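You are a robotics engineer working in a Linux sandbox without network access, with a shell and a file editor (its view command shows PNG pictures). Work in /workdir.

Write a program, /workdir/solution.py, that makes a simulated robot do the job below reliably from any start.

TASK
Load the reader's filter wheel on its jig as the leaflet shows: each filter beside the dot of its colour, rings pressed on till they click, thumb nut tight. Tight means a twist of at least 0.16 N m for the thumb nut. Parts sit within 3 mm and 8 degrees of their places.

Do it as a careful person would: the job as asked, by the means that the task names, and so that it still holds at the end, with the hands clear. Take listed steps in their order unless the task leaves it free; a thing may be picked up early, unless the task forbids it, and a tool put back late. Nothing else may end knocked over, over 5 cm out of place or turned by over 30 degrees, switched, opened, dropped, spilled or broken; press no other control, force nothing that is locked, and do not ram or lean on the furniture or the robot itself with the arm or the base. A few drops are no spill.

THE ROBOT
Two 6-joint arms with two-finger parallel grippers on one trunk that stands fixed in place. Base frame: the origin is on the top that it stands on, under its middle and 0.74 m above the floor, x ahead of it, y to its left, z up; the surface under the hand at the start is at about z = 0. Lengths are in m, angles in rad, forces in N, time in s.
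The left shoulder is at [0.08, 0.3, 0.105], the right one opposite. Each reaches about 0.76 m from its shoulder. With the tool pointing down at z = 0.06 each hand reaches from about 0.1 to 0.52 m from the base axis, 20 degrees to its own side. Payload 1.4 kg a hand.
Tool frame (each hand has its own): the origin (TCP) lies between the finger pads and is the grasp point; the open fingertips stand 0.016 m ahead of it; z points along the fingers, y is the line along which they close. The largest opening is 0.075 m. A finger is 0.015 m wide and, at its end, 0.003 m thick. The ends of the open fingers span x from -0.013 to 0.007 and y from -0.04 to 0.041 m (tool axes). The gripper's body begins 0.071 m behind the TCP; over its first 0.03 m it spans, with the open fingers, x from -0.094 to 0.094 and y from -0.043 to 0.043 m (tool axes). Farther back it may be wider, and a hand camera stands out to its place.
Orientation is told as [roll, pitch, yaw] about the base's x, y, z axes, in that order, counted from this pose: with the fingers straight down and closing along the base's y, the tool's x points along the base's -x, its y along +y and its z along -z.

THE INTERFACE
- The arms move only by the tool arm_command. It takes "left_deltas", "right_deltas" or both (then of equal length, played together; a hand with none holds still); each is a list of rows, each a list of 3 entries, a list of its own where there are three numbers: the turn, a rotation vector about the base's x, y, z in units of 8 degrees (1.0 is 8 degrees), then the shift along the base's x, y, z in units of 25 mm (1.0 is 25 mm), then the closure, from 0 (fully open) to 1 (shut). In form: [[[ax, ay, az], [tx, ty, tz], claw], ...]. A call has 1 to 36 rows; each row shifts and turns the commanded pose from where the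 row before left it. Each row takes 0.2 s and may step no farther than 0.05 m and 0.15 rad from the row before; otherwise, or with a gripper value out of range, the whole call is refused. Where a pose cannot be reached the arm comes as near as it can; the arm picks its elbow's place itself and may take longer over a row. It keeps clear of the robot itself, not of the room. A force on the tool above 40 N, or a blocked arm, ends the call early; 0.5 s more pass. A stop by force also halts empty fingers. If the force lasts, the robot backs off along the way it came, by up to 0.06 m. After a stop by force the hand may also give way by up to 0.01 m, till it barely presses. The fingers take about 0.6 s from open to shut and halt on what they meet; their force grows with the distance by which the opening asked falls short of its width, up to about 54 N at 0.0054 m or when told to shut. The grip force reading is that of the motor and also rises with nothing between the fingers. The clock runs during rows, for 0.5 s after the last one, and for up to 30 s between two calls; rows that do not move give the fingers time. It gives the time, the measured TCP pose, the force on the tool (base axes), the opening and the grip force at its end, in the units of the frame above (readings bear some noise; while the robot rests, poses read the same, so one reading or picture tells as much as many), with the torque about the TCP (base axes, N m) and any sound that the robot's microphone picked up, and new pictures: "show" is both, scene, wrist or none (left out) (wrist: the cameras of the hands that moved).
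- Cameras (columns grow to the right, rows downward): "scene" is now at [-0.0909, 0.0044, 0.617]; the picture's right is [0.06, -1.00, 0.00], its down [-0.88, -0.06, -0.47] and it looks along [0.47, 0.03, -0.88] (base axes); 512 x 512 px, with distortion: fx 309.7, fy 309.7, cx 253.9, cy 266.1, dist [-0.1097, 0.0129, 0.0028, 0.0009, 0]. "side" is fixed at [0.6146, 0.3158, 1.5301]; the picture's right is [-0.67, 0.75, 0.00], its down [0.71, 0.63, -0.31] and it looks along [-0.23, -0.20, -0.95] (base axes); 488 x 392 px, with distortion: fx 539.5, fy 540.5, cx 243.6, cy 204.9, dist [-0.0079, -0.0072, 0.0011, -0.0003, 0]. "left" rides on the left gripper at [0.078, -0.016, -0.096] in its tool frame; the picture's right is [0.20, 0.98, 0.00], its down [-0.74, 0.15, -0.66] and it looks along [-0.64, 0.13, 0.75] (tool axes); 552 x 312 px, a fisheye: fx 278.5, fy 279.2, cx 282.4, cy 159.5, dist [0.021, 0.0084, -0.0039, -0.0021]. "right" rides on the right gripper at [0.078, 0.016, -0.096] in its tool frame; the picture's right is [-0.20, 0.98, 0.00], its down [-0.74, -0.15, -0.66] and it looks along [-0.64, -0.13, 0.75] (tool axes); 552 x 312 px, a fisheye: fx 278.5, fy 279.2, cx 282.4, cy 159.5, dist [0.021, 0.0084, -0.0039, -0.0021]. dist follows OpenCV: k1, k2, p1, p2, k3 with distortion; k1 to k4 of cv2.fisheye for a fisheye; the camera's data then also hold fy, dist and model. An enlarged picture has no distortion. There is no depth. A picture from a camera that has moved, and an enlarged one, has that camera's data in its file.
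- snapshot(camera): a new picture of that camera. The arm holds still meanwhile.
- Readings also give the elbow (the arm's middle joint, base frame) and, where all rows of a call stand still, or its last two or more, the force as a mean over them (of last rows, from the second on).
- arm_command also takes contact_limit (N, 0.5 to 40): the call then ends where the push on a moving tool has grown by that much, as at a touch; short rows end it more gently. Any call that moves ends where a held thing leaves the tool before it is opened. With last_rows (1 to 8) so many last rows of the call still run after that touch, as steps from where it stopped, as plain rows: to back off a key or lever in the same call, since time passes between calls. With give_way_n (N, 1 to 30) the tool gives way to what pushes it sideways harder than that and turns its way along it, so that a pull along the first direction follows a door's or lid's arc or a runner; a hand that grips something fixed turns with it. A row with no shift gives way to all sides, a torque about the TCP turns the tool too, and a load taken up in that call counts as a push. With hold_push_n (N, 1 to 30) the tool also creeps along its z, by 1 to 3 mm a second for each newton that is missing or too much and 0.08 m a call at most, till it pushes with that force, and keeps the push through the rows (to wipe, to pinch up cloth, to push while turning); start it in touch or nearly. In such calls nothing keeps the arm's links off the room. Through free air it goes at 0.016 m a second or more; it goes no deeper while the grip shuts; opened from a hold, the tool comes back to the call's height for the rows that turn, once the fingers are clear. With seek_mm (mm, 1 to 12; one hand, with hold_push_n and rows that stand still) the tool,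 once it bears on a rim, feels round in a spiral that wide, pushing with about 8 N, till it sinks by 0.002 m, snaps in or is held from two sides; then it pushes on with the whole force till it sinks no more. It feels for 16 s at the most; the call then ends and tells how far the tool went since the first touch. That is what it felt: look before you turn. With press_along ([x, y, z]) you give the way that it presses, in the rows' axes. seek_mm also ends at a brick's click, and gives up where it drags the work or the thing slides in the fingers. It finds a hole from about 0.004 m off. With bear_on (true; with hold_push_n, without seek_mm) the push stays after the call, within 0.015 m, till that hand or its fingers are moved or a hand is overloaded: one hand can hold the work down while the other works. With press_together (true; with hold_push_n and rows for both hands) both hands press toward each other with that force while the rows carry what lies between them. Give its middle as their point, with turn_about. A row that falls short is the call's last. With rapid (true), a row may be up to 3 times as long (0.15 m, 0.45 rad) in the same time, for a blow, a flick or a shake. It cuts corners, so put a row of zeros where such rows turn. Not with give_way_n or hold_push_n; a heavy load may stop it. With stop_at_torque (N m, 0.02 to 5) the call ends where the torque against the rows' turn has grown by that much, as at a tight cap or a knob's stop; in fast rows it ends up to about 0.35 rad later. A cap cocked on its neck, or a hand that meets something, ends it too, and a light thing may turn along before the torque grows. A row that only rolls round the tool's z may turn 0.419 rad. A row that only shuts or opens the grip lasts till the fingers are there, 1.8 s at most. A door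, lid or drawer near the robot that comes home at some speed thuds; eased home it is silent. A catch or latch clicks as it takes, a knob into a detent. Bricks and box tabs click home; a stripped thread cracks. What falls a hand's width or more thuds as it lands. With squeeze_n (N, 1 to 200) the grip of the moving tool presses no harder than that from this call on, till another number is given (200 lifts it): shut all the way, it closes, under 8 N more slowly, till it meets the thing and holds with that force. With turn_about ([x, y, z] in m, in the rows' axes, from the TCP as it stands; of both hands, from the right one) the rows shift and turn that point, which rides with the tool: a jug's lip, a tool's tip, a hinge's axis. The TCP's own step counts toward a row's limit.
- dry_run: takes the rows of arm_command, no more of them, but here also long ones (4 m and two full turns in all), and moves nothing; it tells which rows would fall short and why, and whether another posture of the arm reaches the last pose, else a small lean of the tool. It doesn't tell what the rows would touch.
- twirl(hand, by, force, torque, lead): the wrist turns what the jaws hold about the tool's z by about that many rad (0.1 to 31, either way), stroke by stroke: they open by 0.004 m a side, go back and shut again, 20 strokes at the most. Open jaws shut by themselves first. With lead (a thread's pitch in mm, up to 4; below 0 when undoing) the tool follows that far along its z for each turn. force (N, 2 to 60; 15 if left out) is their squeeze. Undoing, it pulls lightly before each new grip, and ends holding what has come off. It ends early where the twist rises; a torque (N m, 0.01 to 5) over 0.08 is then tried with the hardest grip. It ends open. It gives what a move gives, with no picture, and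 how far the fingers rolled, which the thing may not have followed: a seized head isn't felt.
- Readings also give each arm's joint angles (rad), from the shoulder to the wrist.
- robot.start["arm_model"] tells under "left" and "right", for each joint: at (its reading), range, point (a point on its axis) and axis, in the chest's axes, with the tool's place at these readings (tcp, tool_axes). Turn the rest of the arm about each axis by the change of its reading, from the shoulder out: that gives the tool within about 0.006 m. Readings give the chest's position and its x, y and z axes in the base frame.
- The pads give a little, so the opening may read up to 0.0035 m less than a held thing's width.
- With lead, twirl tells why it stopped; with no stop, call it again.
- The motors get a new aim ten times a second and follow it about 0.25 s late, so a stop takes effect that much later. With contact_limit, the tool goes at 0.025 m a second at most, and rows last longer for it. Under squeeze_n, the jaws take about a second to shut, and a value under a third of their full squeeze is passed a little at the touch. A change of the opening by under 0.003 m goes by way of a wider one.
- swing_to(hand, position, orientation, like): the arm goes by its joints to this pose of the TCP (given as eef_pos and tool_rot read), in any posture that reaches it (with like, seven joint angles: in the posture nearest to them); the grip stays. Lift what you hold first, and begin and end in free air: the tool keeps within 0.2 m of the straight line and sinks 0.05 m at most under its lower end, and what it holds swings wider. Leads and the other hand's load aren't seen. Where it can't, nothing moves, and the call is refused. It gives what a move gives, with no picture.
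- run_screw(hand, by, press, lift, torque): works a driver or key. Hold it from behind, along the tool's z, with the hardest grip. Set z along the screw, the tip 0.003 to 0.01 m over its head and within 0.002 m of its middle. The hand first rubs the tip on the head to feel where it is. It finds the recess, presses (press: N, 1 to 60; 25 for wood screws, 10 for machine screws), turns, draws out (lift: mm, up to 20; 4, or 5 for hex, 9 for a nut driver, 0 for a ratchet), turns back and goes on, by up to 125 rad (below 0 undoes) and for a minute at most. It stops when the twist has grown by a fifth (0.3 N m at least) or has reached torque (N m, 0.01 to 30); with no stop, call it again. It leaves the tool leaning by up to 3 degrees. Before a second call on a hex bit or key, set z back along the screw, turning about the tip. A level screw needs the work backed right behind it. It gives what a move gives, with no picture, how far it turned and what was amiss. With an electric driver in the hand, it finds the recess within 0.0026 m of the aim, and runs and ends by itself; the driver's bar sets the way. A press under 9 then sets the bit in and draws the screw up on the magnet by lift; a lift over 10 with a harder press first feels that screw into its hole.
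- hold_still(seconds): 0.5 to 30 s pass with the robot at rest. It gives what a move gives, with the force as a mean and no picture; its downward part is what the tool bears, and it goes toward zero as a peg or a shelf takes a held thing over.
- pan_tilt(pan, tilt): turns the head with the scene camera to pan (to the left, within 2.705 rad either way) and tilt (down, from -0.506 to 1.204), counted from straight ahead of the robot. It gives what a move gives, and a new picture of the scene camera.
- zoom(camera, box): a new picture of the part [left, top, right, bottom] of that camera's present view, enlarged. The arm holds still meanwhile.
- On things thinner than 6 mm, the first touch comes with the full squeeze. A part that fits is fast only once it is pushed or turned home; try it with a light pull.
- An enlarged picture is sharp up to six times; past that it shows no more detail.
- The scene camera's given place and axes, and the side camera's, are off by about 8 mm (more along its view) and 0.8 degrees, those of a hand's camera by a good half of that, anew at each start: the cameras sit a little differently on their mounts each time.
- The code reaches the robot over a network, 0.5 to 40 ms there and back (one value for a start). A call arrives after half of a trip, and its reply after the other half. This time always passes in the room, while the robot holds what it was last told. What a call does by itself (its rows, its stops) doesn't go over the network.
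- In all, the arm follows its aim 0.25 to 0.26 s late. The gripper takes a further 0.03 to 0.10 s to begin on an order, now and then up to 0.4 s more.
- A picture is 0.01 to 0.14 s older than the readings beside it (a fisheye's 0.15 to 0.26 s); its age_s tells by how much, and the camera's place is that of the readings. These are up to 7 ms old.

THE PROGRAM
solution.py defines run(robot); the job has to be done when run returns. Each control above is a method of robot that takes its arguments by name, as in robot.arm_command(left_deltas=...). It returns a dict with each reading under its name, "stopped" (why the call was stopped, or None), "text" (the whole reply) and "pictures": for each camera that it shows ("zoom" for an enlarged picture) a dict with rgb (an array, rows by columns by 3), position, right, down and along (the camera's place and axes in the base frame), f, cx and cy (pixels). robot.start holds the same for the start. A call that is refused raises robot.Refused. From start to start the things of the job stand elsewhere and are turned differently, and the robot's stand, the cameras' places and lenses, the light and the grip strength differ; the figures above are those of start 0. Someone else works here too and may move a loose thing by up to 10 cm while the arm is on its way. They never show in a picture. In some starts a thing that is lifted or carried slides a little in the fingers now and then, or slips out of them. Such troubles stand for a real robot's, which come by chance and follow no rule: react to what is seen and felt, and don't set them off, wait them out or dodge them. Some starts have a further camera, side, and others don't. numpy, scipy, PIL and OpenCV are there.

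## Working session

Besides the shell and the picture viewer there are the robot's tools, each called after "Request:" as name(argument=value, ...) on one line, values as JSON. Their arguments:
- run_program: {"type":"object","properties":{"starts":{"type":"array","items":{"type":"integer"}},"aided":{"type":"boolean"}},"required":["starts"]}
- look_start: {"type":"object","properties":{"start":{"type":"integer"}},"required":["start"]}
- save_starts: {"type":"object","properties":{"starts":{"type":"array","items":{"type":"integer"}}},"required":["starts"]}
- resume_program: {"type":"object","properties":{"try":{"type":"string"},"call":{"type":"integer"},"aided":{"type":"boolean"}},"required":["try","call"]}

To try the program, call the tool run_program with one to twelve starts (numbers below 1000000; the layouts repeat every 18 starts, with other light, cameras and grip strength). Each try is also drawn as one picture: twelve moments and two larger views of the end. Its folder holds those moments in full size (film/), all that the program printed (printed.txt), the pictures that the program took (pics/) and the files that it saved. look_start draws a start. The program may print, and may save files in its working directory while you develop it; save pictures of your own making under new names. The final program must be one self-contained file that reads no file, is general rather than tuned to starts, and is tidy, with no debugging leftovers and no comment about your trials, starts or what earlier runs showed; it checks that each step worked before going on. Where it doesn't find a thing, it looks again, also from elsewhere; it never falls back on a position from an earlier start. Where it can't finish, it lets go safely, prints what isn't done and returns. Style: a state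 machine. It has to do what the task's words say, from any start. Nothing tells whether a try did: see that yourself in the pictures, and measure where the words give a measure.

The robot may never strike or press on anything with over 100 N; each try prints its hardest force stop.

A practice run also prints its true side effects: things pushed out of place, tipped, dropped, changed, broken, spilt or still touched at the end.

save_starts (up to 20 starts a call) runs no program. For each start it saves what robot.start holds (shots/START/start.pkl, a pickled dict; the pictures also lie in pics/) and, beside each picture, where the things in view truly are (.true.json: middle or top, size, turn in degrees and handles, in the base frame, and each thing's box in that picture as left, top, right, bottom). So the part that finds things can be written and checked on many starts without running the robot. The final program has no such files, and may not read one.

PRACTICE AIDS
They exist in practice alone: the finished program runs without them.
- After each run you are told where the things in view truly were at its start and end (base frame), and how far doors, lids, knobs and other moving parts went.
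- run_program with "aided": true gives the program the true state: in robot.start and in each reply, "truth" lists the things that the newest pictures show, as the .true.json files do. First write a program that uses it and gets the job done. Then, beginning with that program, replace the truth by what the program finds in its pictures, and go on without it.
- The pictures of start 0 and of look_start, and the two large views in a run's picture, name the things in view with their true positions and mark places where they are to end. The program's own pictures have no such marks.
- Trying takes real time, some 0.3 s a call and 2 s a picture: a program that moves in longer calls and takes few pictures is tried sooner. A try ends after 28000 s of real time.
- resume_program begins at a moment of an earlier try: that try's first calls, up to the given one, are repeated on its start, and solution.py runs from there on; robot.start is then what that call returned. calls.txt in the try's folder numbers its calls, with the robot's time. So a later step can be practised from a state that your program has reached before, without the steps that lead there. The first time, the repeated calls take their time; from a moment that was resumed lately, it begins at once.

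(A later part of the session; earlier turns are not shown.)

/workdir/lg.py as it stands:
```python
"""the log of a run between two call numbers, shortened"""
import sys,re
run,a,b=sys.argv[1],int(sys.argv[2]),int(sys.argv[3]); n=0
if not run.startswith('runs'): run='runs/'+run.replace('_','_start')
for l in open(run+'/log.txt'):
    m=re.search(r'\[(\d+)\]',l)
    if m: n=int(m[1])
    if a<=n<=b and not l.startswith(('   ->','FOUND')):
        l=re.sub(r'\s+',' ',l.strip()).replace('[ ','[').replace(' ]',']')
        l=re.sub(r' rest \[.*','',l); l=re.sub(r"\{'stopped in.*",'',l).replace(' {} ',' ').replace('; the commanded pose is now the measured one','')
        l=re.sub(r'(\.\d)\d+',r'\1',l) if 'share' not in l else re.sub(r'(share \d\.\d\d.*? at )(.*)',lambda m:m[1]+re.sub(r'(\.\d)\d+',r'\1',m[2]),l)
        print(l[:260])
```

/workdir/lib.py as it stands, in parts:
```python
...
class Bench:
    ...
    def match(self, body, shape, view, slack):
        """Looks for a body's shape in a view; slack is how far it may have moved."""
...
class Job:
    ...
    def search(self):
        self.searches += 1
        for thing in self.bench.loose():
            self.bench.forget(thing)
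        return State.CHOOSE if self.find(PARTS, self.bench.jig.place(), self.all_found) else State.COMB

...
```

```bash
cd /workdir; grep -H -B2 "SURPRISE" runs/045_start*/log.txt | cut -c1-200; python3 lg.py 045_28 40 62 | cut -c1-200
```

```text
runs/045_start22/log.txt-  [361] match wheel share 0.49 n 126 at [385.67  19.83  16.46] d [-0.17  0.06  0.28] [-1.6   0.03  1.66] rest [-0.56 -0.05  0.72]
runs/045_start22/log.txt-  [361] match filter share 0.86 n 100 at [430.84  49.8   19.87] d [  3.12 -13.88   1.14] [1.8  1.04 4.74] rest [ 2.55  0.28 -1.25]
runs/045_start22/log.txt:  [361] SURPRISE 27 [  3.56 -17.8    1.15] [4.35 1.32 3.49]
--
runs/045_start22/log.txt-  [364] match wheel share 0.46 n 98 at [384.32  21.11  16.1 ] d [0.04 0.54 0.15] [-2.9   1.31  1.32] rest [-0.06  0.04  0.08]
runs/045_start22/log.txt-  [364] match filter share 0.98 n 124 at [434.99  49.35  22.64] d [  2.2  -17.98   0.65] [ 3.4  -0.54  3.86] rest [ 0.25 -0.15 -0.15]
runs/045_start22/log.txt:  [364] SURPRISE 27 [  2.1  -18.28   0.55] [ 3.65 -0.69  3.71]
--
runs/045_start22/log.txt-[375] t=872.1 right rows 6 {} at [421.65  44.34  69.59] yaw 30 lean 31.7 open 23.9 lag 2.7 0.1 F [ 0.8  0.5 -1.1] M [0.01, -0.06, 0.01]  
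runs/045_start22/log.txt-  [376] match filter share 0.70 n 79 at [432.83  52.26  47.17] d [ 5.03 -0.16  6.27] [-0.24  1.54 -1.41] rest [-0.02  0.01  0.01]
runs/045_start22/log.txt:  [376] SURPRISE 30 [ 5.08 -0.14  6.31] [-0.26  1.55 -1.41]
--
runs/045_start24/log.txt-[56] t=103.2 left rows 43 {} at [ -1.77 663.28 210.29] yaw 100 lean 30.4 open 34.2 lag 2.2 0.4 F [0.1 0.6 0.3] M [-0.02, -0.01, 0.0]  
runs/045_start24/log.txt-  [58] match wheel share 0.78 n 497 at [387.7   17.21  15.41] d [-0.19  0.09 -0.1 ] [ 1.07 -1.61 -0.47] rest [-0.16 -0.08  0.24]
runs/045_start24/log.txt:  [58] SURPRISE 34 [-0.29  0.14 -0.14] [ 0.91 -1.69 -0.22]
--
runs/045_start25/log.txt-  [25] match wheel share 0.76 n 357 at [260.54 247.57   2.29] d [ 0.06 -0.1  -0.5 ] [-2.61 -0.82  2.29] rest [-0.51 -0.32  0.91]
runs/045_start25/log.txt-  [25] match cover share 0.76 n 170 at [464.71 364.66   2.5 ] d [ 0.45 -0.97 -0.  ] [-2.44 -1.73  2.5 ] rest [-0.57 -0.33  0.63]
runs/045_start25/log.txt:  [25] SURPRISE 21 [ 0.43 -0.98  0.  ] [-0.57 -0.33  3.13]
--
runs/045_start25/log.txt-[59] t=108.7 left rows 44 {} at [ -1.93 662.12 208.65] yaw 100 lean 30.4 open 34.2 lag 3.5 0.5 F [ 0.2 -0.3 -1.2] M [-0.02, 0.03, 0.03]  
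runs/045_start25/log.txt-  [60] match wheel share 0.75 n 471 at [387.3   16.13  15.62] d [ 0.03 -0.06  0.07] [-0.   -1.3  -0.16] rest [-0.49 -0.03  0.63]
runs/045_start25/log.txt:  [60] SURPRISE 23 [-0.06  0.02  0.04] [-0.49 -1.33  0.48]
--
runs/045_start28/log.txt-  [92] match filter share 0.86 n 138 at [ 292.4  -525.45    3.9 ] d [ 0.14  0.07 -0.  ] [  8.71 -12.28   3.9 ] rest [ 5.47 -7.03 -8.25]
runs/045_start28/log.txt-  [94] match cover share 0.74 n 165 at [399.7  151.74   2.02] d [ 0.11 -1.19 -0.01] [-2.99 -1.1   2.02] rest [-0.09 -0.02  0.1 ]
runs/045_start28/log.txt:  [94] SURPRISE 27 [ 0.1  -1.26  0.  ] [-0.09 -0.02  2.12]
--
runs/045_start28/log.txt-  [256] match ring share 0.51 n 139 at [ 419.94 -439.78   15.  ] d [-0.04 -0.11 -0.  ] [0.71 0.23 0.  ] rest [ 0.63 -0.54 -0.8 ]
runs/045_start28/log.txt-  [259] match cover share 0.73 n 161 at [404.73 148.36   1.8 ] d [ 0.28 -1.08  0.  ] [-3.51 -0.63  1.8 ] rest [-0.12 -0.03  0.14]
runs/045_start28/log.txt:  [259] SURPRISE 25 [ 0.3  -1.13  0.  ] [-0.12 -0.03  1.94]
[40] match filter share 0.30 n 47 at [354.2 19.1 -1.5] d [0.1 0.0 0.] [1.3 -5.5 -1.5]
[40] match nut share 0.54 n 95 at [343.8 12.0 -0.9] d [0.1 -0.0 -0.] [-2.1 -1.7 -0.9]
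[40] match nut share 0.53 n 94 at [340.8 6.2 4.7] d [0.0 -0.0 -0.] [2.8 6.5 4.7]
[41] t=68.8 right rows 15 at [135.4 -170.8 169.7] yaw 60 lean 15.6 open 74.9 lag 1.3 0.5 F [0.2 -0.4 0.8] M [-0.0, 0.0, 0.0]
[42] match filter share 0.41 n 57 at [359.6 34.3 0.9] d [-0.0 0.0 -0.] [5.6 -5.3 0.9]
[42] match nut share 0.51 n 79 at [354.4 33.0 0.6] d [-0.0 0.0 -0.] [2.4 -1.7 0.6]
[42] match nut share 0.52 n 80 at [347.1 26.4 6.1] d [-0.0 0.2 0.0] [7.2 3.6 6.1]
[43] t=75.2 right rows 26 at [295.8 -375.8 170.4] yaw -18 lean 13.2 open 74.9 lag 0.9 0.3 F [-0.5 -0.5 0.5] M [-0.0, -0.0, 0.0]
[44] match filter share 0.68 n 107 at [376.8 -430.1 0.7] d [-0.0 -0.4 -0.] [-0.1 0.1 0.7]
[44] match ring share 0.40 n 82 at [577.1 -429.7 3.1] d [0.0 0.0 0.] [4.1 -0.5 3.1]
[45] t=79.0 right rows 14 at [158.7 -412.3 169.2] yaw -48 lean 15.6 open 74.9 lag 1.3 0.4 F [-0.4 0. 1.5] M [-0.0, 0.0, 0.0]
[46] match filter share 0.90 n 142 at [140.8 -556.8 0.4] d [-0.1 -0.5 0.] [-0.0 0.3 0.4]
[46] match filter share 0.81 n 126 at [186.7 -451.6 0.4] d [-0.2 -0.4 0.0] [-0.2 -0.3 0.4]
[46] match filter share 0.74 n 117 at [292.1 -337.6 -0.0] d [-0.4 -0.4 -0.] [0.1 -0.3 -0.0]
[46] match filter share 0.52 n 74 at [313.1 -590.6 1.7] d [-0.1 -0.1 -0.] [0.2 -0.3 1.7]
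[46] match filter share 0.41 n 60 at [297.7 -570.0 0.8] d [-0.0 -0.0 -0.] [0.7 -0.7 0.8]
[46] match filter share 0.94 n 147 at [140.1 -552.0 5.3] d [0.0 -0.5 -0.] [-0.7 -14.7 5.3]
[46] match ring share 0.39 n 85 at [280.7 -430.0 2.6] d [-0.0 -0.1 -0.] [0.8 0.2 2.6]
[46] match nut share 0.48 n 78 at [142.3 -550.2 -0.7] d [0.0 0.0 0.] [2.4 2.0 -0.7]
=== [46] CHOOSE
PLAN wheel <- wheel [172.5 -2.8 0.0] right cost 1.0 tilt 0 pick 60 put 140 cpu 1.8
=== [46] APPROACH wheel
[47] t=90.0 right rows 36 at [339.2 -130.5 101.6] yaw 140 lean 0.1 open 41.0 lag 0.6 0.1 F [0.2 -0.2 1.] M [0.0, 0.0, 0.0]
[48] match jig share 0.76 n 176 at [335.3 -121.5 2.4] d [1.2 -1.7 -1.6] [-3.4 8.4 2.5]
[50] t=99.6 right rows 41 at [168.9 0.2 100.3] yaw 60 lean 0.2 open 41.0 lag 0.7 0.3 F [-0.4 0.8 -0.1] M [-0.0, 0.0, 0.0]
[51] match wheel share 0.86 n 491 at [172.1 5.6 2.3] d [0.3 -0.1 -0.2] [2.5 4.1 2.3]
[52] t=103.5 right rows 13 at [169.2 1.1 57.6] yaw 60 lean 0.0 open 41.0 lag 0.9 0.0 F [1. -1. 0.8] M [-0.0, 0.0, 0.0]
[53] match wheel share 0.84 n 425 at [168.8 1.1 -0.1] d [0.0 -0.0 0.0] [-0.8 0.0 -0.2]
=== [53] GRIP wheel
[54] t=106.0 right rows 6 at [168.3 -0.0 30.2] yaw 60 lean 0.0 open 41.0 lag 0.9 0.1 F [0.1 -0.5 1.1] M [-0.0, 0.0, 0.0]
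[55] t=107.1 right rows 2 at [167.8 0.0 30.0] yaw 60 lean 0.1 open 26.9 lag 0.5 0.1 F [0.8 -0.7 1.8] M [-0.0, 0.0, -0.0]
[56] t=108.9 right rows 6 at [168.3 1.2 55.3] yaw 60 lean 0.3 open 26.9 lag 3.1 0.2 F [0.3 -0.9 -3.8] M [0.0, -0.0, -0.0]
[57] match wheel share 0.81 n 356 at [169.2 2.7 25.7] d [0.0 -0.0 0.1] [-0.0 -0.1 0.3]
=== [57] CARRY wheel
[59] t=119.0 right rows 42 at [335.4 -125.5 100.8] yaw 139 lean 0.6 open 26.9 lag 2.1 0.6 F [-0.3 -0.4 -2.1] M [0.0, -0.0, 0.0]
=== [59] ALIGN wheel
[60] match wheel share 0.85 n 387 at [334.4 -125.0 71.3] d [-0.0 -0.1 0.0] [0.1 -0.0 0.1]
[60] match jig share 0.70 n 26 at [337.1 -124.9 0.7] d [0. -0.1 0.0] [0.4 0.2 0.8]
[60] match jig share 0.84 n 31 at [336.6 -124.7 3.8] d [1.7 -0.8 0.2] [-0.0 0.4 3.8]
OFF True [-1.2 1.9 53.1] lean 2.1 held [-1.5 0. 29.6]
[61] t=122.4 right rows 10 at [336.1 -127.1 100.1] yaw 139 lean 0.4 open 26.9 lag 1.4 0.4 F [-0.7 0.4 -1.7] M [-0.0, -0.0, 0.0]
[62] match wheel share 0.84 n 383 at [334.9 -126.1 70.6] d [-0.0 -0.0 0.0] [0.1 -0.0 0.1]
[62] match jig share 0.83 n 30 at [337.0 -125.8 0.1] d [0.1 0.1 0.0] [0.3 -0.5 0.1]
OFF True [-2.4 -0. 56.1] lean 0.2 held [-1.5 0. 29.6]
```

```bash
cd /workdir; python3 lg.py 045_28 63 148 | cut -c1-190 | grep -v "match filter\|match ring\|match nut\|match cover" | head -130
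```

```text
[63] t=125.3 right rows 9 at [335.4 -125.4 101.0] yaw 139 lean 0.3 open 26.9 lag 1.9 0.3 F [1.5 1. -2.] M [0.0, -0.0, -0.0]
[64] match wheel share 0.84 n 382 at [334.3 -124.5 71.5] d [-0.0 -0.0 0.0] [0.1 -0.0 0.1]
[64] match jig share 0.86 n 30 at [336.6 -125.2 0.0] d [0.1 -0.0 0.0] [-0.0 0.2 0.0]
OFF True [-2.4 0.9 57.0] lean 0.3 held [-1.5 0. 29.6]
[65] t=128.1 right rows 9 at [336.1 -126.5 101.3] yaw 139 lean 0.4 open 26.9 lag 0.8 0.4 F [0. -0.1 -2.] M [0.0, -0.0, 0.0]
[66] match wheel share 0.84 n 385 at [334.9 -125.4 71.8] d [-0.0 -0.0 0.1] [0.1 -0.0 0.1]
[66] match jig share 0.84 n 31 at [336.5 -125.6 0.0] d [0.1 0.0 0.0] [-0.1 -0.1 0.0]
OFF True [-1.9 0.3 57.3] lean 0.3 held [-1.5 0. 29.6]
[67] t=131.6 right rows 12 at [335.6 -127.2 70.8] yaw 139 lean 0.3 open 26.9 lag 1.4 0.1 F [0.2 0. -2.] M [0.0, 0.0, 0.0]
[68] match wheel share 0.85 n 388 at [334.5 -126.1 41.3] d [0.0 -0.0 0.1] [0.1 -0.0 0.1]
[68] match jig share 0.68 n 49 at [336.5 -125.6 -1.1] d [-0.8 -0.4 0.0] [-0.2 -0.0 -1.0]
OFF True [-1.7 -1. 27.9] lean 1.1 held [-1.5 0. 29.6]
[69] t=134.4 right rows 9 at [336.3 -125.9 70.4] yaw 139 lean 0.2 open 26.9 lag 1.6 0.3 F [0.4 -0.3 -2.8] M [0.0, 0.0, -0.0]
[70] match wheel share 0.84 n 382 at [335.2 -124.9 40.9] d [0.0 -0.1 0.1] [0.1 -0.0 0.1]
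[70] match jig share 0.73 n 53 at [336.9 -124.2 -0.0] d [-0.3 0.2 -0.0] [0.2 1.1 0.0]
OFF True [-1.8 -0.6 26.5] lean 0.2 held [-1.5 0. 29.6]
[71] t=137.3 right rows 9 at [337.8 -126.4 71.2] yaw 139 lean 0.4 open 26.9 lag 0.5 0.2 F [-0.3 -0.7 -1.7] M [0.0, 0.0, 0.0]
[72] match wheel share 0.84 n 386 at [336.7 -125.1 41.7] d [0.0 -0.1 0.1] [0.1 -0.0 0.1]
[72] match jig share 0.80 n 52 at [336.6 -125.0 -0.1] d [-0.1 0.2 -0.0] [-0.0 -0.0 -0.0]
OFF True [-0.1 -0.1 27.3] lean 0.4 held [-1.5 0. 29.6]
OFFSET [-0.1 -0.1 27.3]
=== [72] INSERT wheel
[73] t=139.3 right rows 5 at [337.6 -126.7 62.8] yaw 139 lean 0.4 open 26.9 lag 0.7 0.2 F [0. -0.7 -1.] M [0.0, 0.0, 0.0]
[74] t=141.1 right rows 6 at [337.8 -127.4 52.7] yaw 139 lean 0.5 open 26.9 lag 1.2 0.2 F [-0.1 -0.2 -3.1] M [0.0, -0.0, 0.0]
[75] t=142.8 right rows 6 at [337.5 -127.5 45.7] yaw 139 lean 0.5 open 26.9 lag 2.0 0.2 F [0.5 0.6 3.7] M [-0.2, 0.3, -0.0]
[76] match wheel share 0.83 n 371 at [336.6 -126.3 16.1] d [-0.0 -0.0 0.2] [0.1 -0.0 0.1]
[76] match jig share 0.76 n 89 at [335.5 -125.8 -0.9] d [-0.1 0.1 -0.3] [-1.1 -0.8 -0.9]
OFF True [0.9 -0.5 2.6] lean 0.7 held [-1.5 0. 29.6]
OFFSET [0.9 -0.5 2.6]
=== [76] RELEASE wheel
[77] t=144.4 right rows 2 at [339.1 -127.1 45.2] yaw 140 lean 0.9 open 33.7 lag 2.2 0.3 F [-0.4 0.5 0.2] M [-0.0, 0.0, 0.0]
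[78] t=146.2 right rows 6 at [341.7 -127.1 75.8] yaw 140 lean 1.5 open 33.7 lag 3.4 0.6 F [0.3 -0.2 -0.6] M [0.0, -0.0, -0.0]
[79] match jig share 0.75 n 94 at [336.0 -124.4 -0.1] d [0.2 -0.0 0.2] [-0.6 0.5 -0.0]
[79] match wheel share 0.85 n 441 at [337.6 -125.7 16.5] d [-0.3 -0.0 0.8] [1. -0.6 2.2]
[80] t=148.3 right rows 5 at [343.4 -127.8 89.8] yaw 139 lean 1.9 open 33.7 lag 1.8 0.4 F [0. 0.4 -0.4] M [0.0, -0.0, -0.0]
[81] match jig share 0.77 n 95 at [336.8 -125.1 0.2] d [-0.0 0.0 0.1] [0.1 -0.0 0.3]
[81] match wheel share 0.89 n 460 at [337.5 -125.9 16.7] d [0.0 -0.0 -0.0] [-0.1 -0.2 0.3]
[82] t=150.5 right rows 5 at [342.6 -128.0 104.3] yaw 140 lean 2.0 open 33.7 lag 1.4 0.1 F [0.1 0. -0.4] M [0.0, 0.0, 0.0]
[83] match jig share 0.78 n 93 at [336.8 -125. -0.0] d [-0.0 0. 0.1] [0.1 0.1 0.0]
[83] match wheel share 0.90 n 482 at [337.5 -126.0 16.9] d [0.0 -0.0 -0.0] [-0.0 -0.1 0.3]
OFFSET [0.8 -0.8 2.4]
=== [83] RECOVER wheel
[84] t=152.2 right rows 2 at [342.1 -128.4 104.4] yaw 139 lean 2.4 open 40.9 lag 1.1 0.3 F [2.1 2.6 1.1] M [0.0, 0.0, 0.0]
[85] t=154.2 right rows 7 at [341.1 -128.4 144.6] yaw 139 lean 2.6 open 40.9 lag 1.1 0.1 F [-0.1 -1.1 -1.6] M [-0.0, 0.0, 0.0]
=== [85] SEARCH
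[87] t=163.3 right rows 40 at [-3.3 -666.1 212.8] yaw -100 lean 29.1 open 40.9 lag 2.3 0.5 F [1.4 1.4 -1.1] M [0.0, 0.0, -0.0]
[90] match wheel share 0.39 n 71 at [-13.2 10.5 -0.0] d [-0. 0.0 0.4] [0.1 -0.2 -0.0]
[94] SURPRISE 27 [0.1 -1.2 0.] [-0.0 -0.0 2.1]
[96] t=176.1 left rows 29 at [358.7 300.2 209.6] yaw 0 lean 30.1 open 75.2 lag 1.5 0.4 F [1.7 -0.8 1.7] M [-0.0, 0.0, 0.0]
[97] t=182.7 right rows 30 at [358.5 -298.3 210.9] yaw 0 lean 29.7 open 40.9 lag 1.9 0.4 F [0.7 0.4 0.4] M [0.0, 0.0, -0.0]
[106] t=194.3 left rows 29 at [-3.0 665.1 211.1] yaw 100 lean 30.0 open 75.2 lag 1.4 0.4 F [0.6 -2.2 -1.3] M [0.0, -0.0, 0.0]
[107] t=197.1 right rows 11 at [300.1 -178.2 170.0] yaw 27 lean 15.2 open 40.9 lag 0.9 0.3 F [0.2 0.6 0.] M [0.0, 0.0, 0.0]
[109] t=200.7 right rows 14 at [132.5 -167.1 164.7] yaw 61 lean 16.5 open 40.9 lag 1.8 0.3 F [-0.5 1.1 0.4] M [0.0, 0.0, -0.0]
[111] t=206.7 right rows 25 at [290.9 -370.4 168.1] yaw -17 lean 13.2 open 40.9 lag 2.2 0.3 F [-0.9 0.5 -1.4] M [-0.0, 0.0, -0.0]
[113] t=210.2 right rows 13 at [162.4 -411.1 163.3] yaw -47 lean 16.6 open 40.9 lag 1.5 0.6 F [-0.1 -1.1 1.3] M [0.0, -0.0, -0.0]
[115] t=214.6 right rows 17 at [-2.3 -663.0 210.6] yaw -100 lean 29.8 open 40.9 lag 2.0 0.4 F [-0.7 -0.7 0.7] M [-0.0, 0.0, -0.0]
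[116] t=222.2 left rows 35 at [296.2 201.7 168.8] yaw -23 lean 14.2 open 75.2 lag 1.6 0.3 F [2.5 -0.2 0.7] M [0.0, -0.0, 0.0]
[118] t=225.7 left rows 13 at [143.2 175.0 169.1] yaw -56 lean 15.6 open 75.2 lag 0.9 0.2 F [1. -0.8 0.8] M [0.0, -0.0, 0.0]
=== [119] COMB
[121] t=235.8 left rows 43 at [-3.5 662.9 210.3] yaw 99 lean 29.7 open 75.2 lag 1.7 0.6 F [0.8 -2.3 -1.3] M [0.0, 0.0, -0.0]
[122] comb wheel at [337.5 -125.9 10.] cpu 14.4 ('wheel', array([331.8, -127.3 , 37.9]), 'lean 0 az -13')
=== [122] CHOOSE
PLAN wheel <- wheel [331.7 -127.2 18.9] right lean 0 cost 0.6 tilt 4 pick 30 put 30 cpu 1.7
=== [122] APPROACH wheel
[124] t=262.3 right rows 46 at [334.1 -126.1 102.7] yaw 30 lean 4.1 open 40.9 lag 1.8 0.2 F [1.1 0.2 1.] M [-0.0, -0.0, -0.0]
[125] match jig share 0.87 n 95 at [338.6 -127.1 0.2] d [-0.1 -0.6 -0.0] [2.6 -2.4 0.3]
[126] t=265.2 right rows 11 at [325.1 -131.9 119.4] yaw 30 lean 3.8 open 40.9 lag 1.3 0.3 F [2.6 0.2 1.3] M [0.0, 0.0, 0.0]
[127] match wheel share 0.82 n 466 at [335.2 -125.0 16.2] d [0.1 -0.3 0.2] [3.4 2.8 -2.7]
[128] t=269.4 right rows 13 at [333.8 -126.2 75.3] yaw 30 lean 3.9 open 40.9 lag 0.8 0.2 F [0.6 0.4 0.7] M [0.0, 0.0, -0.0]
[129] match wheel share 0.80 n 402 at [334.9 -125.6 15.7] d [0.0 -0.0 0.0] [-0.3 -0.3 -0.5]
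=== [129] GRIP wheel
[130] t=272.0 right rows 6 at [334.1 -125.7 47.3] yaw 30 lean 3.9 open 40.9 lag 1.3 0.2 F [0.7 -0.1 0.8] M [0.0, 0.0, 0.0]
[131] t=273.1 right rows 2 at [334.0 -125.6 47.3] yaw 30 lean 3.9 open 27.7 lag 0.9 0.1 F [0.2 -0.9 -0.6] M [0.1, 0.0, -0.0]
[132] t=274.9 right rows 6 at [335.2 -125.7 72.7] yaw 30 lean 4.0 open 27.7 lag 3.1 0.3 F [2.1 1.6 -2.2] M [0.0, -0.0, 0.0]
[133] match wheel share 0.79 n 381 at [336.1 -125.2 41.4] d [0.1 0.0 0.0] [-0.1 -0.0 -0.1]
=== [133] CARRY wheel
[134] t=278.3 right rows 12 at [336.0 -124.9 101.8] yaw 29 lean 4.0 open 27.7 lag 1.3 0.3 F [1. 1. -1.9] M [0.0, -0.0, 0.0]
=== [134] ALIGN wheel
[135] match wheel share 0.78 n 391 at [337.2 -125.0 70.5] d [-0.0 0.0 -0.] [-0.0 -0.0 -0.0]
[135] match jig share 0.73 n 55 at [337.1 -125.8 0.0] d [-0.1 -0.3 -0.3] [0.8 0.0 0.1]
OFF True [0.4 0.7 56.2] lean 0.3 held [1.2 0.0 31.2]
[136] t=281.2 right rows 9 at [335.0 -125.7 102.0] yaw 29 lean 3.9 open 27.7 lag 0.8 0.3 F [1.2 0. -3.] M [0.0, -0.0, 0.0]
[137] match wheel share 0.78 n 393 at [335.8 -125.4 70.7] d [-0.0 0.0 -0.] [-0.0 -0.0 -0.0]
[137] match jig share 0.76 n 55 at [336.2 -125.6 -0.0] d [-0.1 -0.0 0.0] [0.0 0.2 0.0]
OFF True [-0.3 0.2 56.4] lean 0.1 held [1.2 0.0 31.2]
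[138] t=284.7 right rows 12 at [334.5 -126.6 73.0] yaw 29 lean 3.8 open 27.7 lag 0.8 0.1 F [0.6 0. -2.2] M [0.0, -0.0, 0.0]
[139] match wheel share 0.77 n 389 at [335.2 -126.3 41.7] d [-0.0 0.1 0.0] [-0.0 -0.0 -0.1]
[139] match jig share 0.66 n 64 at [336.1 -125.9 0.1] d [-0.0 -0.2 -0.1] [-0.0 -0.1 0.1]
OFF True [-0.7 -0.3 27.4] lean 0.1 held [1.2 0.0 31.2]
[140] t=287.6 right rows 9 at [335.5 -126.7 72.2] yaw 29 lean 3.4 open 27.7 lag 0.7 0.4 F [0.6 1.5 -2.2] M [0.0, 0.0, 0.0]
[141] match wheel share 0.78 n 391 at [336.1 -126.4 40.9] d [-0.0 0.0 -0.] [-0.0 -0.0 -0.0]
[141] match jig share 0.66 n 64 at [336.6 -125.7 -0.2] d [-0.0 -0.1 -0.1] [0.4 0.0 -0.1]
OFF True [-0.4 -0.6 26.8] lean 0.5 held [1.2 0.0 31.2]
OFFSET [-0.4 -0.6 26.8]
=== [141] INSERT wheel
[142] t=289.7 right rows 5 at [334.7 -126.7 64.1] yaw 29 lean 3.3 open 27.7 lag 0.8 0.3 F [-0.1 -0.4 -1.4] M [0.0, -0.0, -0.0]
[143] t=291.4 right rows 6 at [334.9 -126.6 54.6] yaw 29 lean 3.4 open 27.7 lag 0.4 0.2 F [0.5 -0.5 -2.1] M [0.0, 0.0, 0.0]
[144] t=293.1 right rows 6 at [334.6 -126.9 46.9] yaw 29 lean 3.5 open 27.7 lag 1.9 0.2 F [2.3 1.2 4.6] M [0.1, 0.3, -0.0]
[145] match wheel share 0.76 n 365 at [335.2 -126.5 15.5] d [0.1 0.0 0.0] [0.0 0.0 -0.1]
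[145] match jig share 0.70 n 91 at [336.0 -125.9 0.0] d [0.1 0.0 -0.1] [-0.1 -0.1 0.1]
OFF True [-0.9 -0.5 1.3] lean 0.3 held [1.2 0.0 31.2]
OFFSET [-0.9 -0.5 1.3]
=== [145] RELEASE wheel
[146] t=294.8 right rows 2 at [334.5 -126.2 46.7] yaw 29 lean 3.7 open 34.4 lag 1.7 0.1 F [1.2 -0.4 1.6] M [0.0, 0.0, -0.0]
[147] t=296.6 right rows 6 at [334.8 -125.6 75.3] yaw 29 lean 3.4 open 34.4 lag 1.6 0.3 F [0.3 -0.8 -1.] M [0.0, -0.0, 0.0]
[148] match jig share 0.83 n 95 at [336.2 -125.5 0.1] d [0.2 -0.0 0.2] [0.0 0.3 0.1]
[148] match wheel share 0.83 n 458 at [335.2 -126.3 15.8] d [0.1 0.1 0.1] [-0.9 -0.4 1.6]
OFFSET [-0.0 0.0 -14.3]
=== [148] CHOOSE
=== [148] READ_DOTS wheel
```

```bash
cd /workdir; cat > so.py <<'E'
"""seated offsets at release"""
import sys,re,collections,numpy as np
C=collections.defaultdict(list)
for run in sys.argv[1:]:
    try: L=open(run+'/log.txt').read().split('\n')
    except: continue
    st=None
    for l in L:
        m=re.match(r'=== \[(\d+)\] (\w+) ?(.*)',l)
        if m: st=m[2]; k=re.search(r'(wheel|filter|ring|cover|nut)',m[3]); k=k and k[1]; first=True; continue
        if st=='RELEASE' and k and f'match {k} ' in l and first:
            first=False; v=[float(x) for x in re.findall(r'-?\d+\.?\d*',l.split(' d ')[1])][:6]
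            C[k].append(v+[float(re.search(r'share (\S+)',l)[1])])
for k,v in C.items():
    v=np.array(v); print(k,len(v)); print(' mean',v.mean(0).round(2)); print(' std',v.std(0).round(2)); print(' max',np.abs(v).max(0).round(2), 'minshare',np.sort(v[:,6])[:5])
    if k in('wheel','cover'): print(np.sort(v[:,5]).round(1))
E
python3 so.py runs/03* runs/04*
```

```text
wheel 28
 mean [ 0.05  0.15 -0.03 -0.64  0.16  1.21  0.76]
 std [0.17 0.2  0.33 0.61 0.55 0.49 0.05]
 max [0.6  0.92 0.8  1.71 1.31 2.28 0.88] minshare [0.7  0.7  0.7  0.7  0.71]
[0.4 0.4 0.4 0.6 0.8 0.8 0.8 0.9 0.9 0.9 1.  1.  1.1 1.3 1.3 1.3 1.4 1.4
 1.4 1.4 1.6 1.6 1.6 1.6 1.7 1.7 2.2 2.3]
filter 167
 mean [ 0.16 -0.42  0.01 -0.36 -0.06  0.28  0.92]
 std [0.58 0.46 0.08 0.57 0.41 0.54 0.07]
 max [6.83 3.4  0.8  5.48 3.62 4.92 0.99] minshare [0.41 0.44 0.76 0.77 0.78]
ring 157
 mean [-0.   -0.28 -0.    0.16  0.05 -0.16  0.89]
 std [0.2  0.24 0.02 0.32 0.26 0.42 0.05]
 max [0.62 0.86 0.1  1.59 0.69 1.19 0.99] minshare [0.76 0.76 0.78 0.79 0.79]
cover 24
 mean [-0.07 -0.25 -0.   -0.09 -0.18 -0.13  0.94]
 std [0.14 0.12 0.   0.35 0.27 0.15 0.02]
 max [0.3  0.53 0.01 0.89 0.7  0.64 0.97] minshare [0.9  0.91 0.91 0.92 0.93]
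[-0.6 -0.3 -0.3 -0.2 -0.2 -0.2 -0.2 -0.2 -0.2 -0.1 -0.1 -0.1 -0.1 -0.1
 -0.1 -0.1 -0.  -0.  -0.  -0.  -0.   0.   0.1  0.1]
```

```bash
cd /workdir; cat src/c_vision.py
```

```text
# ---------------------------------------------------------------- finding edges in pictures

class View:
    """An enlarged, distortion-free picture and the camera that took it."""

    def __init__(self, picture, camera):
        self.camera = camera
        self.image = cv2.GaussianBlur(picture["rgb"].astype(np.float32), (0, 0), 0.8)
        self.size = np.array(self.image.shape[1::-1])
        self.f, self.centre = picture["f"], np.array([picture["cx"], picture["cy"]])
        self.covered = np.zeros(self.image.shape[:2], np.uint8)
        self.mount, self.pose = camera.base(), camera.pose()

    def pixels(self, points):
        local = apply(inv(self.pose), points)
        return self.f * local[..., :2] / np.maximum(local[..., 2:], 1e-3) + self.centre

    def scale(self, point):
        """Pixels to the metre at the point."""
        return self.f / norm(self.pose[:3, 3] - point)

    def ray(self, pixel):
        way = self.pose[:3, :3] @ np.r_[(pixel - self.centre) / self.f, 1]
        return way / norm(way)

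    def motion(self, points, origin):
        """How the points' pixels move with a step (turn, shift) about origin: n x 2 x 6."""
        local = apply(inv(self.pose), points)
        depth = local[:, 2, None, None]
        slope = np.concatenate([np.tile(np.eye(2), (len(local), 1, 1)), -local[:, :2, None] / depth], axis=2)
        shift = self.f / depth * slope @ self.pose[:3, :3].T
        return np.concatenate([np.cross((points - origin)[:, None], shift), shift], axis=2)

    def cover(self, corners):
        """Marks the convex body with these corners as standing in the way."""
        hull = cv2.convexHull(np.clip(self.pixels(corners), -9000, 9000).astype(np.int32))
        cv2.fillConvexPoly(self.covered, hull, 1)
        cv2.polylines(self.covered, [hull], True, 1, int(self.f / 70) + 4)

    def frames(self, pixels):
        return ((pixels > 3) & (pixels < self.size - 4)).all(axis=1)

    def shows(self, pixels):
        column, row = np.clip(pixels, 0, self.size - 1).astype(int).T
        return self.frames(pixels) & (self.covered[row, column] == 0)

    def sample(self, pixels):
        pixels = pixels.astype(np.float32)
        return cv2.remap(self.image, pixels[..., 0], pixels[..., 1], cv2.INTER_CUBIC, borderMode=cv2.BORDER_REPLICATE)

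    def colour(self, points):
        """The median colour (red, green, blue) at the points, or None if they don't show."""
        pixels = self.pixels(points)
        pixels = pixels[self.shows(pixels)]
        return np.median(self.sample(pixels[None])[0], axis=0) if len(pixels) else None

    def coarse_edges(self, step):
        """The directions of the edges that aren't covered, in the picture made smaller by step."""
        image, covered = (cv2.resize(layer, None, fx=1 / step, fy=1 / step, interpolation=cv2.INTER_AREA)
                          for layer in (self.image, self.covered))
        return edge_directions(cv2.GaussianBlur(image, (0, 0), 0.7), 50) * (covered == 0)

    def edges_across(self, pixels, normals, reach):
        """The distance along each normal to the likeliest edge within reach, and its contrast."""
        steps = np.arange(-reach - 1, reach + 1.01, 0.5)
        lines = pixels[:, None] + steps[:, None] * normals[:, None]
        along = normals[:, None, ::-1] * (-1.5, 1.5)
        profile = (self.sample(lines - along) + self.sample(lines) + self.sample(lines + along)) / 3
        slope = np.linalg.norm(profile[:, 2:] - profile[:, :-2], axis=2)
        before, middle, after = slope[:, :-2], slope[:, 1:-1], slope[:, 2:]
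        peaks = middle * (middle >= after) * (middle > before) * np.exp(-0.5 * (steps[2:-2] / reach) ** 2)
        best = np.arange(len(pixels)), peaks.argmax(axis=1)
        bend = np.minimum(before[best] - 2 * middle[best] + after[best], -1e-6)
        offset = steps[2:-2][best[1]] + np.clip(0.25 * (before[best] - after[best]) / bend, -0.5, 0.5)
        return offset, middle[best] * (peaks[best] > 0)


def edge_directions(image, faint):
    """Twice the edges' direction as a complex number for each pixel, of length near 1 on a clear edge."""
    across, down = cv2.Sobel(image, -1, 1, 0), cv2.Sobel(image, -1, 0, 1)
    xx, yy, xy = (across * across).sum(2), (down * down).sum(2), (across * down).sum(2)
    return ((xx - yy + 2j * xy) / (xx + yy + faint ** 2)).astype(np.complex64)


def spacing(pixels, span):
    """A weight for each point of an outline: 1 where it stands alone, less where others lie within span."""
    return 1 / np.maximum(1 - np.linalg.norm(pixels - pixels[:, None], axis=-1) / span, 0).sum(axis=1)


def agreement(field, kernel):
    """For each pixel, how well the edge directions round it agree with those of the kernel."""
    return sum(cv2.filter2D(part(field).copy(), -1, part(kernel).copy(), borderType=cv2.BORDER_CONSTANT)
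               for part in (np.real, np.imag))


def hue_and_saturation(colour):
    hue, saturation, _ = cv2.cvtColor(np.float32([[colour]]) / 255, cv2.COLOR_RGB2HSV)[0, 0]
    return hue, saturation


def hue_gap(one, two):
    return abs((one - two + 180) % 360 - 180)


@dataclass
class Match:
    pose: np.ndarray            # the best pose by the picture and the guess
    rest: np.ndarray            # the further step to the best pose by the picture alone
    noise: np.ndarray           # the covariance of the latter
    share: float                # how much of the outline in view lies on an edge
    count: float                # how many points those are; points that crowd together in the picture count as one


class Matcher:
    """Fits a shape's edges to a view, starting from a guessed pose and the guess's covariance."""

    COARSE = 4

    def __init__(self, view, shape, guess, doubt, hidden=None):
        self.view, self.shape, self.guess, self.doubt, self.hidden = view, shape, guess, doubt, hidden

    def outline(self, frame, clipped=True):
        """Pixels, normals and pixel motion of the edge points that should show."""
        view = self.view
        points, tangents = self.shape.outline(apply(inv(frame), view.pose[:3, 3]))
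        points, tangents = apply(frame, points), tangents @ frame[:3, :3].T
        keep = view.shows(view.pixels(points)) if clipped else np.ones(len(points), bool)
        if self.hidden is not None:
            keep &= ~self.hidden(points)
        points, tangents = points[keep], tangents[keep]
        motion = view.motion(points, frame[:3, 3])
        along = np.einsum("nij,nj->ni", motion[:, :, 3:], tangents)
        normals = along[:, ::-1] * (-1, 1) / np.linalg.norm(along, axis=1, keepdims=True)
        return view.pixels(points), normals, motion

    def variants(self):
        """The guess, bent in the two ways that its doubt changes the outline most, shifts aside."""
        _, normals, motion = self.outline(self.guess)
        if len(normals) < 12:
            return []
        root = np.linalg.cholesky(self.doubt)
        effect = np.einsum("ni,nij->nj", normals, motion) @ root
        effect -= normals @ np.linalg.lstsq(normals, effect, rcond=None)[0]
        _, sizes, ways = np.linalg.svd(effect / np.sqrt(len(normals)), full_matrices=False)
        counts = np.minimum((2.5 * sizes[:2] / 5 + 0.4).astype(int), (4, 2))
        amounts = [np.linspace(-2.5, 2.5, 2 * count + 3)[1:-1] for count in counts]
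        return [nudged(self.guess, root @ (a * ways[0] + b * ways[1])) for a in amounts[0] for b in amounts[1]]

    def candidates(self):
        """Poses near the guess whose outline lies best on the picture's edges, the best first."""
        field, step, found = self.view.coarse_edges(self.COARSE), self.COARSE, []
        for frame in self.variants():
            pixels, normals, motion = self.outline(frame)
            if len(pixels) < 12:
                continue
            middle = motion.mean(axis=0)
            scatter = middle @ self.doubt @ middle.T + np.eye(2)
            reach = int(min(3.5 * np.sqrt(scatter.diagonal().max()), 220) / step) + 1
            padded = np.pad(field, reach)
            score = np.zeros((2 * reach + 1,) * 2, np.float32)
            for (column, row), turn in zip((pixels // step).astype(int), (normals @ (1, -1j)) ** 2):
                score += (padded[row:row + len(score), column:column + len(score)] * np.complex64(turn)).real
            shifts = np.stack(np.meshgrid(*[np.arange(-reach, reach + 1) * step] * 2), axis=-1)
            score = score / len(pixels) - 0.006 * (shifts @ np.linalg.inv(scatter) * shifts).sum(-1)
            best = np.unravel_index(score.argmax(), score.shape)
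            found.append((score[best], nudged(frame, self.doubt @ middle.T @ np.linalg.solve(scatter, shifts[best]))))
        return [frame for _, frame in sorted(found, key=lambda entry: -entry[0])[:3]] + [self.guess]

    def refine(self, frame):
        stiffness = np.linalg.inv(self.doubt)
        for reach in (9, 6, 4, 3, 2, 2):
            pixels, normals, motion = self.outline(frame)
            if len(pixels) < 12:
                return None
            offset, contrast = self.view.edges_across(pixels, normals, reach)
            effect = np.einsum("ni,nij->nj", normals, motion)
            trust = np.clip((contrast - 1) / 8, 0, 1) * min(1, 60 / len(pixels))
            away, step = difference(frame, self.guess), np.zeros(6)
            for scale in np.array([0.6, 0.35, 0.25, 0.25]) * reach:
                weight = trust / (1 + ((offset - effect @ step) / scale) ** 2) ** 2 / max(0.4, scale / 2) ** 2
                information, pull = effect.T @ (effect * weight[:, None]), effect.T @ (weight * offset)
                step = np.linalg.solve(information + stiffness, pull - stiffness @ away)
            frame = nudged(frame, step)
        noise = np.linalg.inv(information + np.diag(spread(30, 200) ** -2.0))
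        weight = spacing(pixels, MM * self.view.scale(frame[:3, 3]))
        count = weight @ ((np.abs(offset - effect @ step) < 1) & (contrast > 2.5))
        return Match(frame, noise @ (pull - information @ step), noise, count / weight.sum(), count)

    def best(self):
        return max(filter(None, map(self.refine, self.candidates())), key=lambda match: match.share, default=None)


# ---------------------------------------------------------------- spotting things on the table

def spots(view, kind, middle, reach):
    """The places within reach of middle where the kind's circles show, the clearest first."""
    cell = 2 * MM if kind.radius > 0.05 else MM
    ticks = np.arange(-reach, reach, cell)
    grid = np.stack(np.meshgrid(middle[0] + ticks, middle[1] + ticks), axis=-1)
    blur = 0.4 * cell * view.scale(middle)
    image = cv2.GaussianBlur(view.image, (0, 0), blur)
    score = 0
    for height, radius in kind.face:
        pixels = view.pixels(np.dstack([grid, np.full(grid.shape[:2], height)])).astype(np.float32)
        from_above = cv2.remap(image, pixels[..., 0], pixels[..., 1], cv2.INTER_LINEAR, borderMode=cv2.BORDER_REPLICATE)
        field = edge_directions(from_above, 35) * view.shows(pixels.reshape(-1, 2)).reshape(grid.shape[:2])
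        span = np.arange(-int(radius / cell) - 2, int(radius / cell) + 3)
        place = span + 1j * span[:, None]
        band = np.exp(-0.5 * ((np.abs(place) - radius / cell) / 0.6) ** 2)
        score = score + agreement(field, band / band.sum() * np.exp(2j * np.angle(place))) / len(kind.face)
    peaks = (score == cv2.dilate(score, np.ones((21, 21)))) & (score > 0.3)
    return grid[peaks][np.argsort(-score[peaks])][:16]


def tumbled_spots(view, kind, middle, reach):
    """The places within reach of middle where the kind may lie tipped any way: for each, likely lines of sight and turns."""
    large, scale = kind.radius > 0.05, view.scale(middle)
    step, pace = max(scale * (2.5 if large else 1.2) * MM, 1), (9 if large else 22.5) * DEG
    rotations = [rot(lean * heading(angle)) for lean in np.arange(0, kind.most_lean + pace / 2, pace)
                 for angle in np.linspace(0, 2 * np.pi, max(round(2 * np.pi * np.sin(lean) / pace), 1), endpoint=False)]
    field, matcher, scores = view.coarse_edges(step), Matcher(view, kind.shape.round_part(), None, None), []
    for rotation in rotations:
        pixels, normals, _ = matcher.outline(kind.about(middle, rotation), clipped=False)
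        offsets, weight = np.round((pixels - view.pixels(middle)) / step).astype(int), spacing(pixels, 1.3 * step)
        half = np.abs(offsets).max()
        kernel = np.zeros((2 * half + 1,) * 2, complex)
        np.add.at(kernel, tuple(offsets.T[::-1] + half), (normals @ (1, 1j)) ** 2 * weight / np.sqrt(weight.sum()))
        scores.append(agreement(field, kernel))
    scores, span = np.array(scores), int(kind.radius * scale / step / 2)
    best, grid = scores.max(axis=0), (np.stack(np.indices(field.shape)[::-1], axis=-1) + 0.5) * step - 0.5
    peaks = (best == cv2.dilate(best, np.ones((2 * span + 1,) * 2))) & (best > 2.5)
    peaks &= np.linalg.norm(grid - view.pixels(middle), axis=-1) < 1.2 * reach * scale
    for peak in grid[peaks][np.argsort(-best[peaks])][:16]:
        near = np.linalg.norm(grid - peak, axis=-1) <= span * step
        order = np.argsort(-scores[:, near].max(axis=1))
        # Seen from the side a part shows few edges, so those turns are tried whatever their score.
        order = [*order[:8], *(index for index in order[8:] if abs(rotations[index][2, 2]) < 0.1)]
        yield [(view.ray(grid[near][scores[index, near].argmax()]), rotations[index]) for index in order]


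def fit_anew(view, kind, frame, doubt, hidden=None):
    """Fits a kind near frame to the view; a marked one is turned to its mark first. None if that fails."""
    def edginess(turn):
        pixels, normals, _ = Matcher(view, kind.shape, None, None).outline(frame @ upright((0, 0, 0), turn))
        return np.minimum(view.edges_across(pixels, normals, 2)[1], 10).mean() if len(pixels) else 0

    if not kind.mark:
        return Matcher(view, kind.shape, frame, doubt, hidden).best()
    if doubt[0, 0] > (2 * DEG) ** 2:
        match = Matcher(view, kind.shape.round_part(), frame, doubt, hidden).best()
        frame, doubt = frame if match is None else match.pose, np.diag(spread(2, 3) ** 2)
    frame = frame @ upright((0, 0, 0), max(np.arange(0, 360 / kind.mark[3], 2) * DEG, key=edginess))
    match = Matcher(view, kind.shape, frame, doubt, hidden).best()
    turn = None if match is None else turn_to_mark(view, kind, match.pose)
    return None if turn is None else Matcher(view, kind.shape, frame @ upright((0, 0, 0), turn), doubt, hidden).best()


def turn_to_mark(view, kind, frame):
    """By how much the frame has to turn to point at the thing's triangle; None if no triangle stands out."""
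    x, z, sign, symmetry = kind.mark
    turns, contrasts = np.arange(symmetry) * 2 * np.pi / symmetry, np.zeros(symmetry)
    for index, turn in enumerate(turns):
        colours = [view.colour(ring_of_points(frame @ upright((0, 0, 0), turn) @ pose((x, y, 0)), 1.2 * MM, z))
                   for y in (0, -0.012, 0.012)]
        if all(colour is not None for colour in colours):
            contrasts[index] = min(sign * np.log((colours[0].mean() + 10) / (beside.mean() + 10)) for beside in colours[1:])
    second, best = np.sort(contrasts)[-2:]
    return turns[contrasts.argmax()] if best > 0.2 + 2 * max(second, 0) else None


def hue_name(colour):
    """The name of a filter's or a dot's colour; None for any other."""
    hue, saturation = hue_and_saturation(colour)
    name = min(HUES, key=lambda name: hue_gap(hue, HUES[name]))
    least = 0.28 if name in ("green", "purple") else 0.47
    return name if saturation > least and hue_gap(hue, HUES[name]) < 25 else None


def dot_name(view, frame, angle):
    """The colour of the dot at this angle on a wheel at frame, None if it doesn't show."""
    points = ring_of_points(pose(DOT_RADIUS * heading(angle)), 0.003, 0.0085)
    points = points[~WHEEL.shape.hides(points, apply(inv(frame), view.pose[:3, 3]), 0.4 * MM)]
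    colour = view.colour(apply(frame, points)) if len(points) > 6 else None
    return None if colour is None else hue_name(colour)


def colour_name(view, kind, frame):
    """The colour of a filter at frame, "" for another kind that looks right, None for what does not."""
    radius, height = {FILTER: (0.006, 0.016), RING: (0.015, 0.015), NUT: (0.007, 0.024),
                      COVER: (0.009, 0.017), WHEEL: (0.035, 0.008), JIG: (0.045, 0.0143)}[kind]
    points, flat = ring_of_points(frame, radius, height), lean_of(frame) < UPRIGHT
    if not flat and kind.radius < 0.05:
        points = ring_of_points(frame, kind.radius - 2 * MM, kind.waist)
        points = points[np.argsort(np.linalg.norm(points - view.pose[:3, 3], axis=1))[:10]]
    colour = view.colour(points)
    if colour is None:
        return None
    if kind is FILTER:
        return hue_name(colour)
    hue, saturation = hue_and_saturation(colour)
    around = view.colour(ring_of_points(pose(frame[:3, 3]), kind.radius + 0.012, 0))
    lightness = colour.mean() / (around.mean() if around is not None else 110)
    right = {RING: saturation < 0.25 and lightness > (0.95 if flat and frame[2, 3] < 0.005 else 0.4),
             JIG: saturation < 0.25 and lightness > 0.7, WHEEL: lightness < 0.7,
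             NUT: saturation > (0.45 if flat else 0.3) and hue_gap(hue, BRASS_HUE) < (14 if flat else 28),
             COVER: saturation > 0.22 and hue_gap(hue, TURQUOISE_HUE) < 16}[kind]
    return "" if right else None
```

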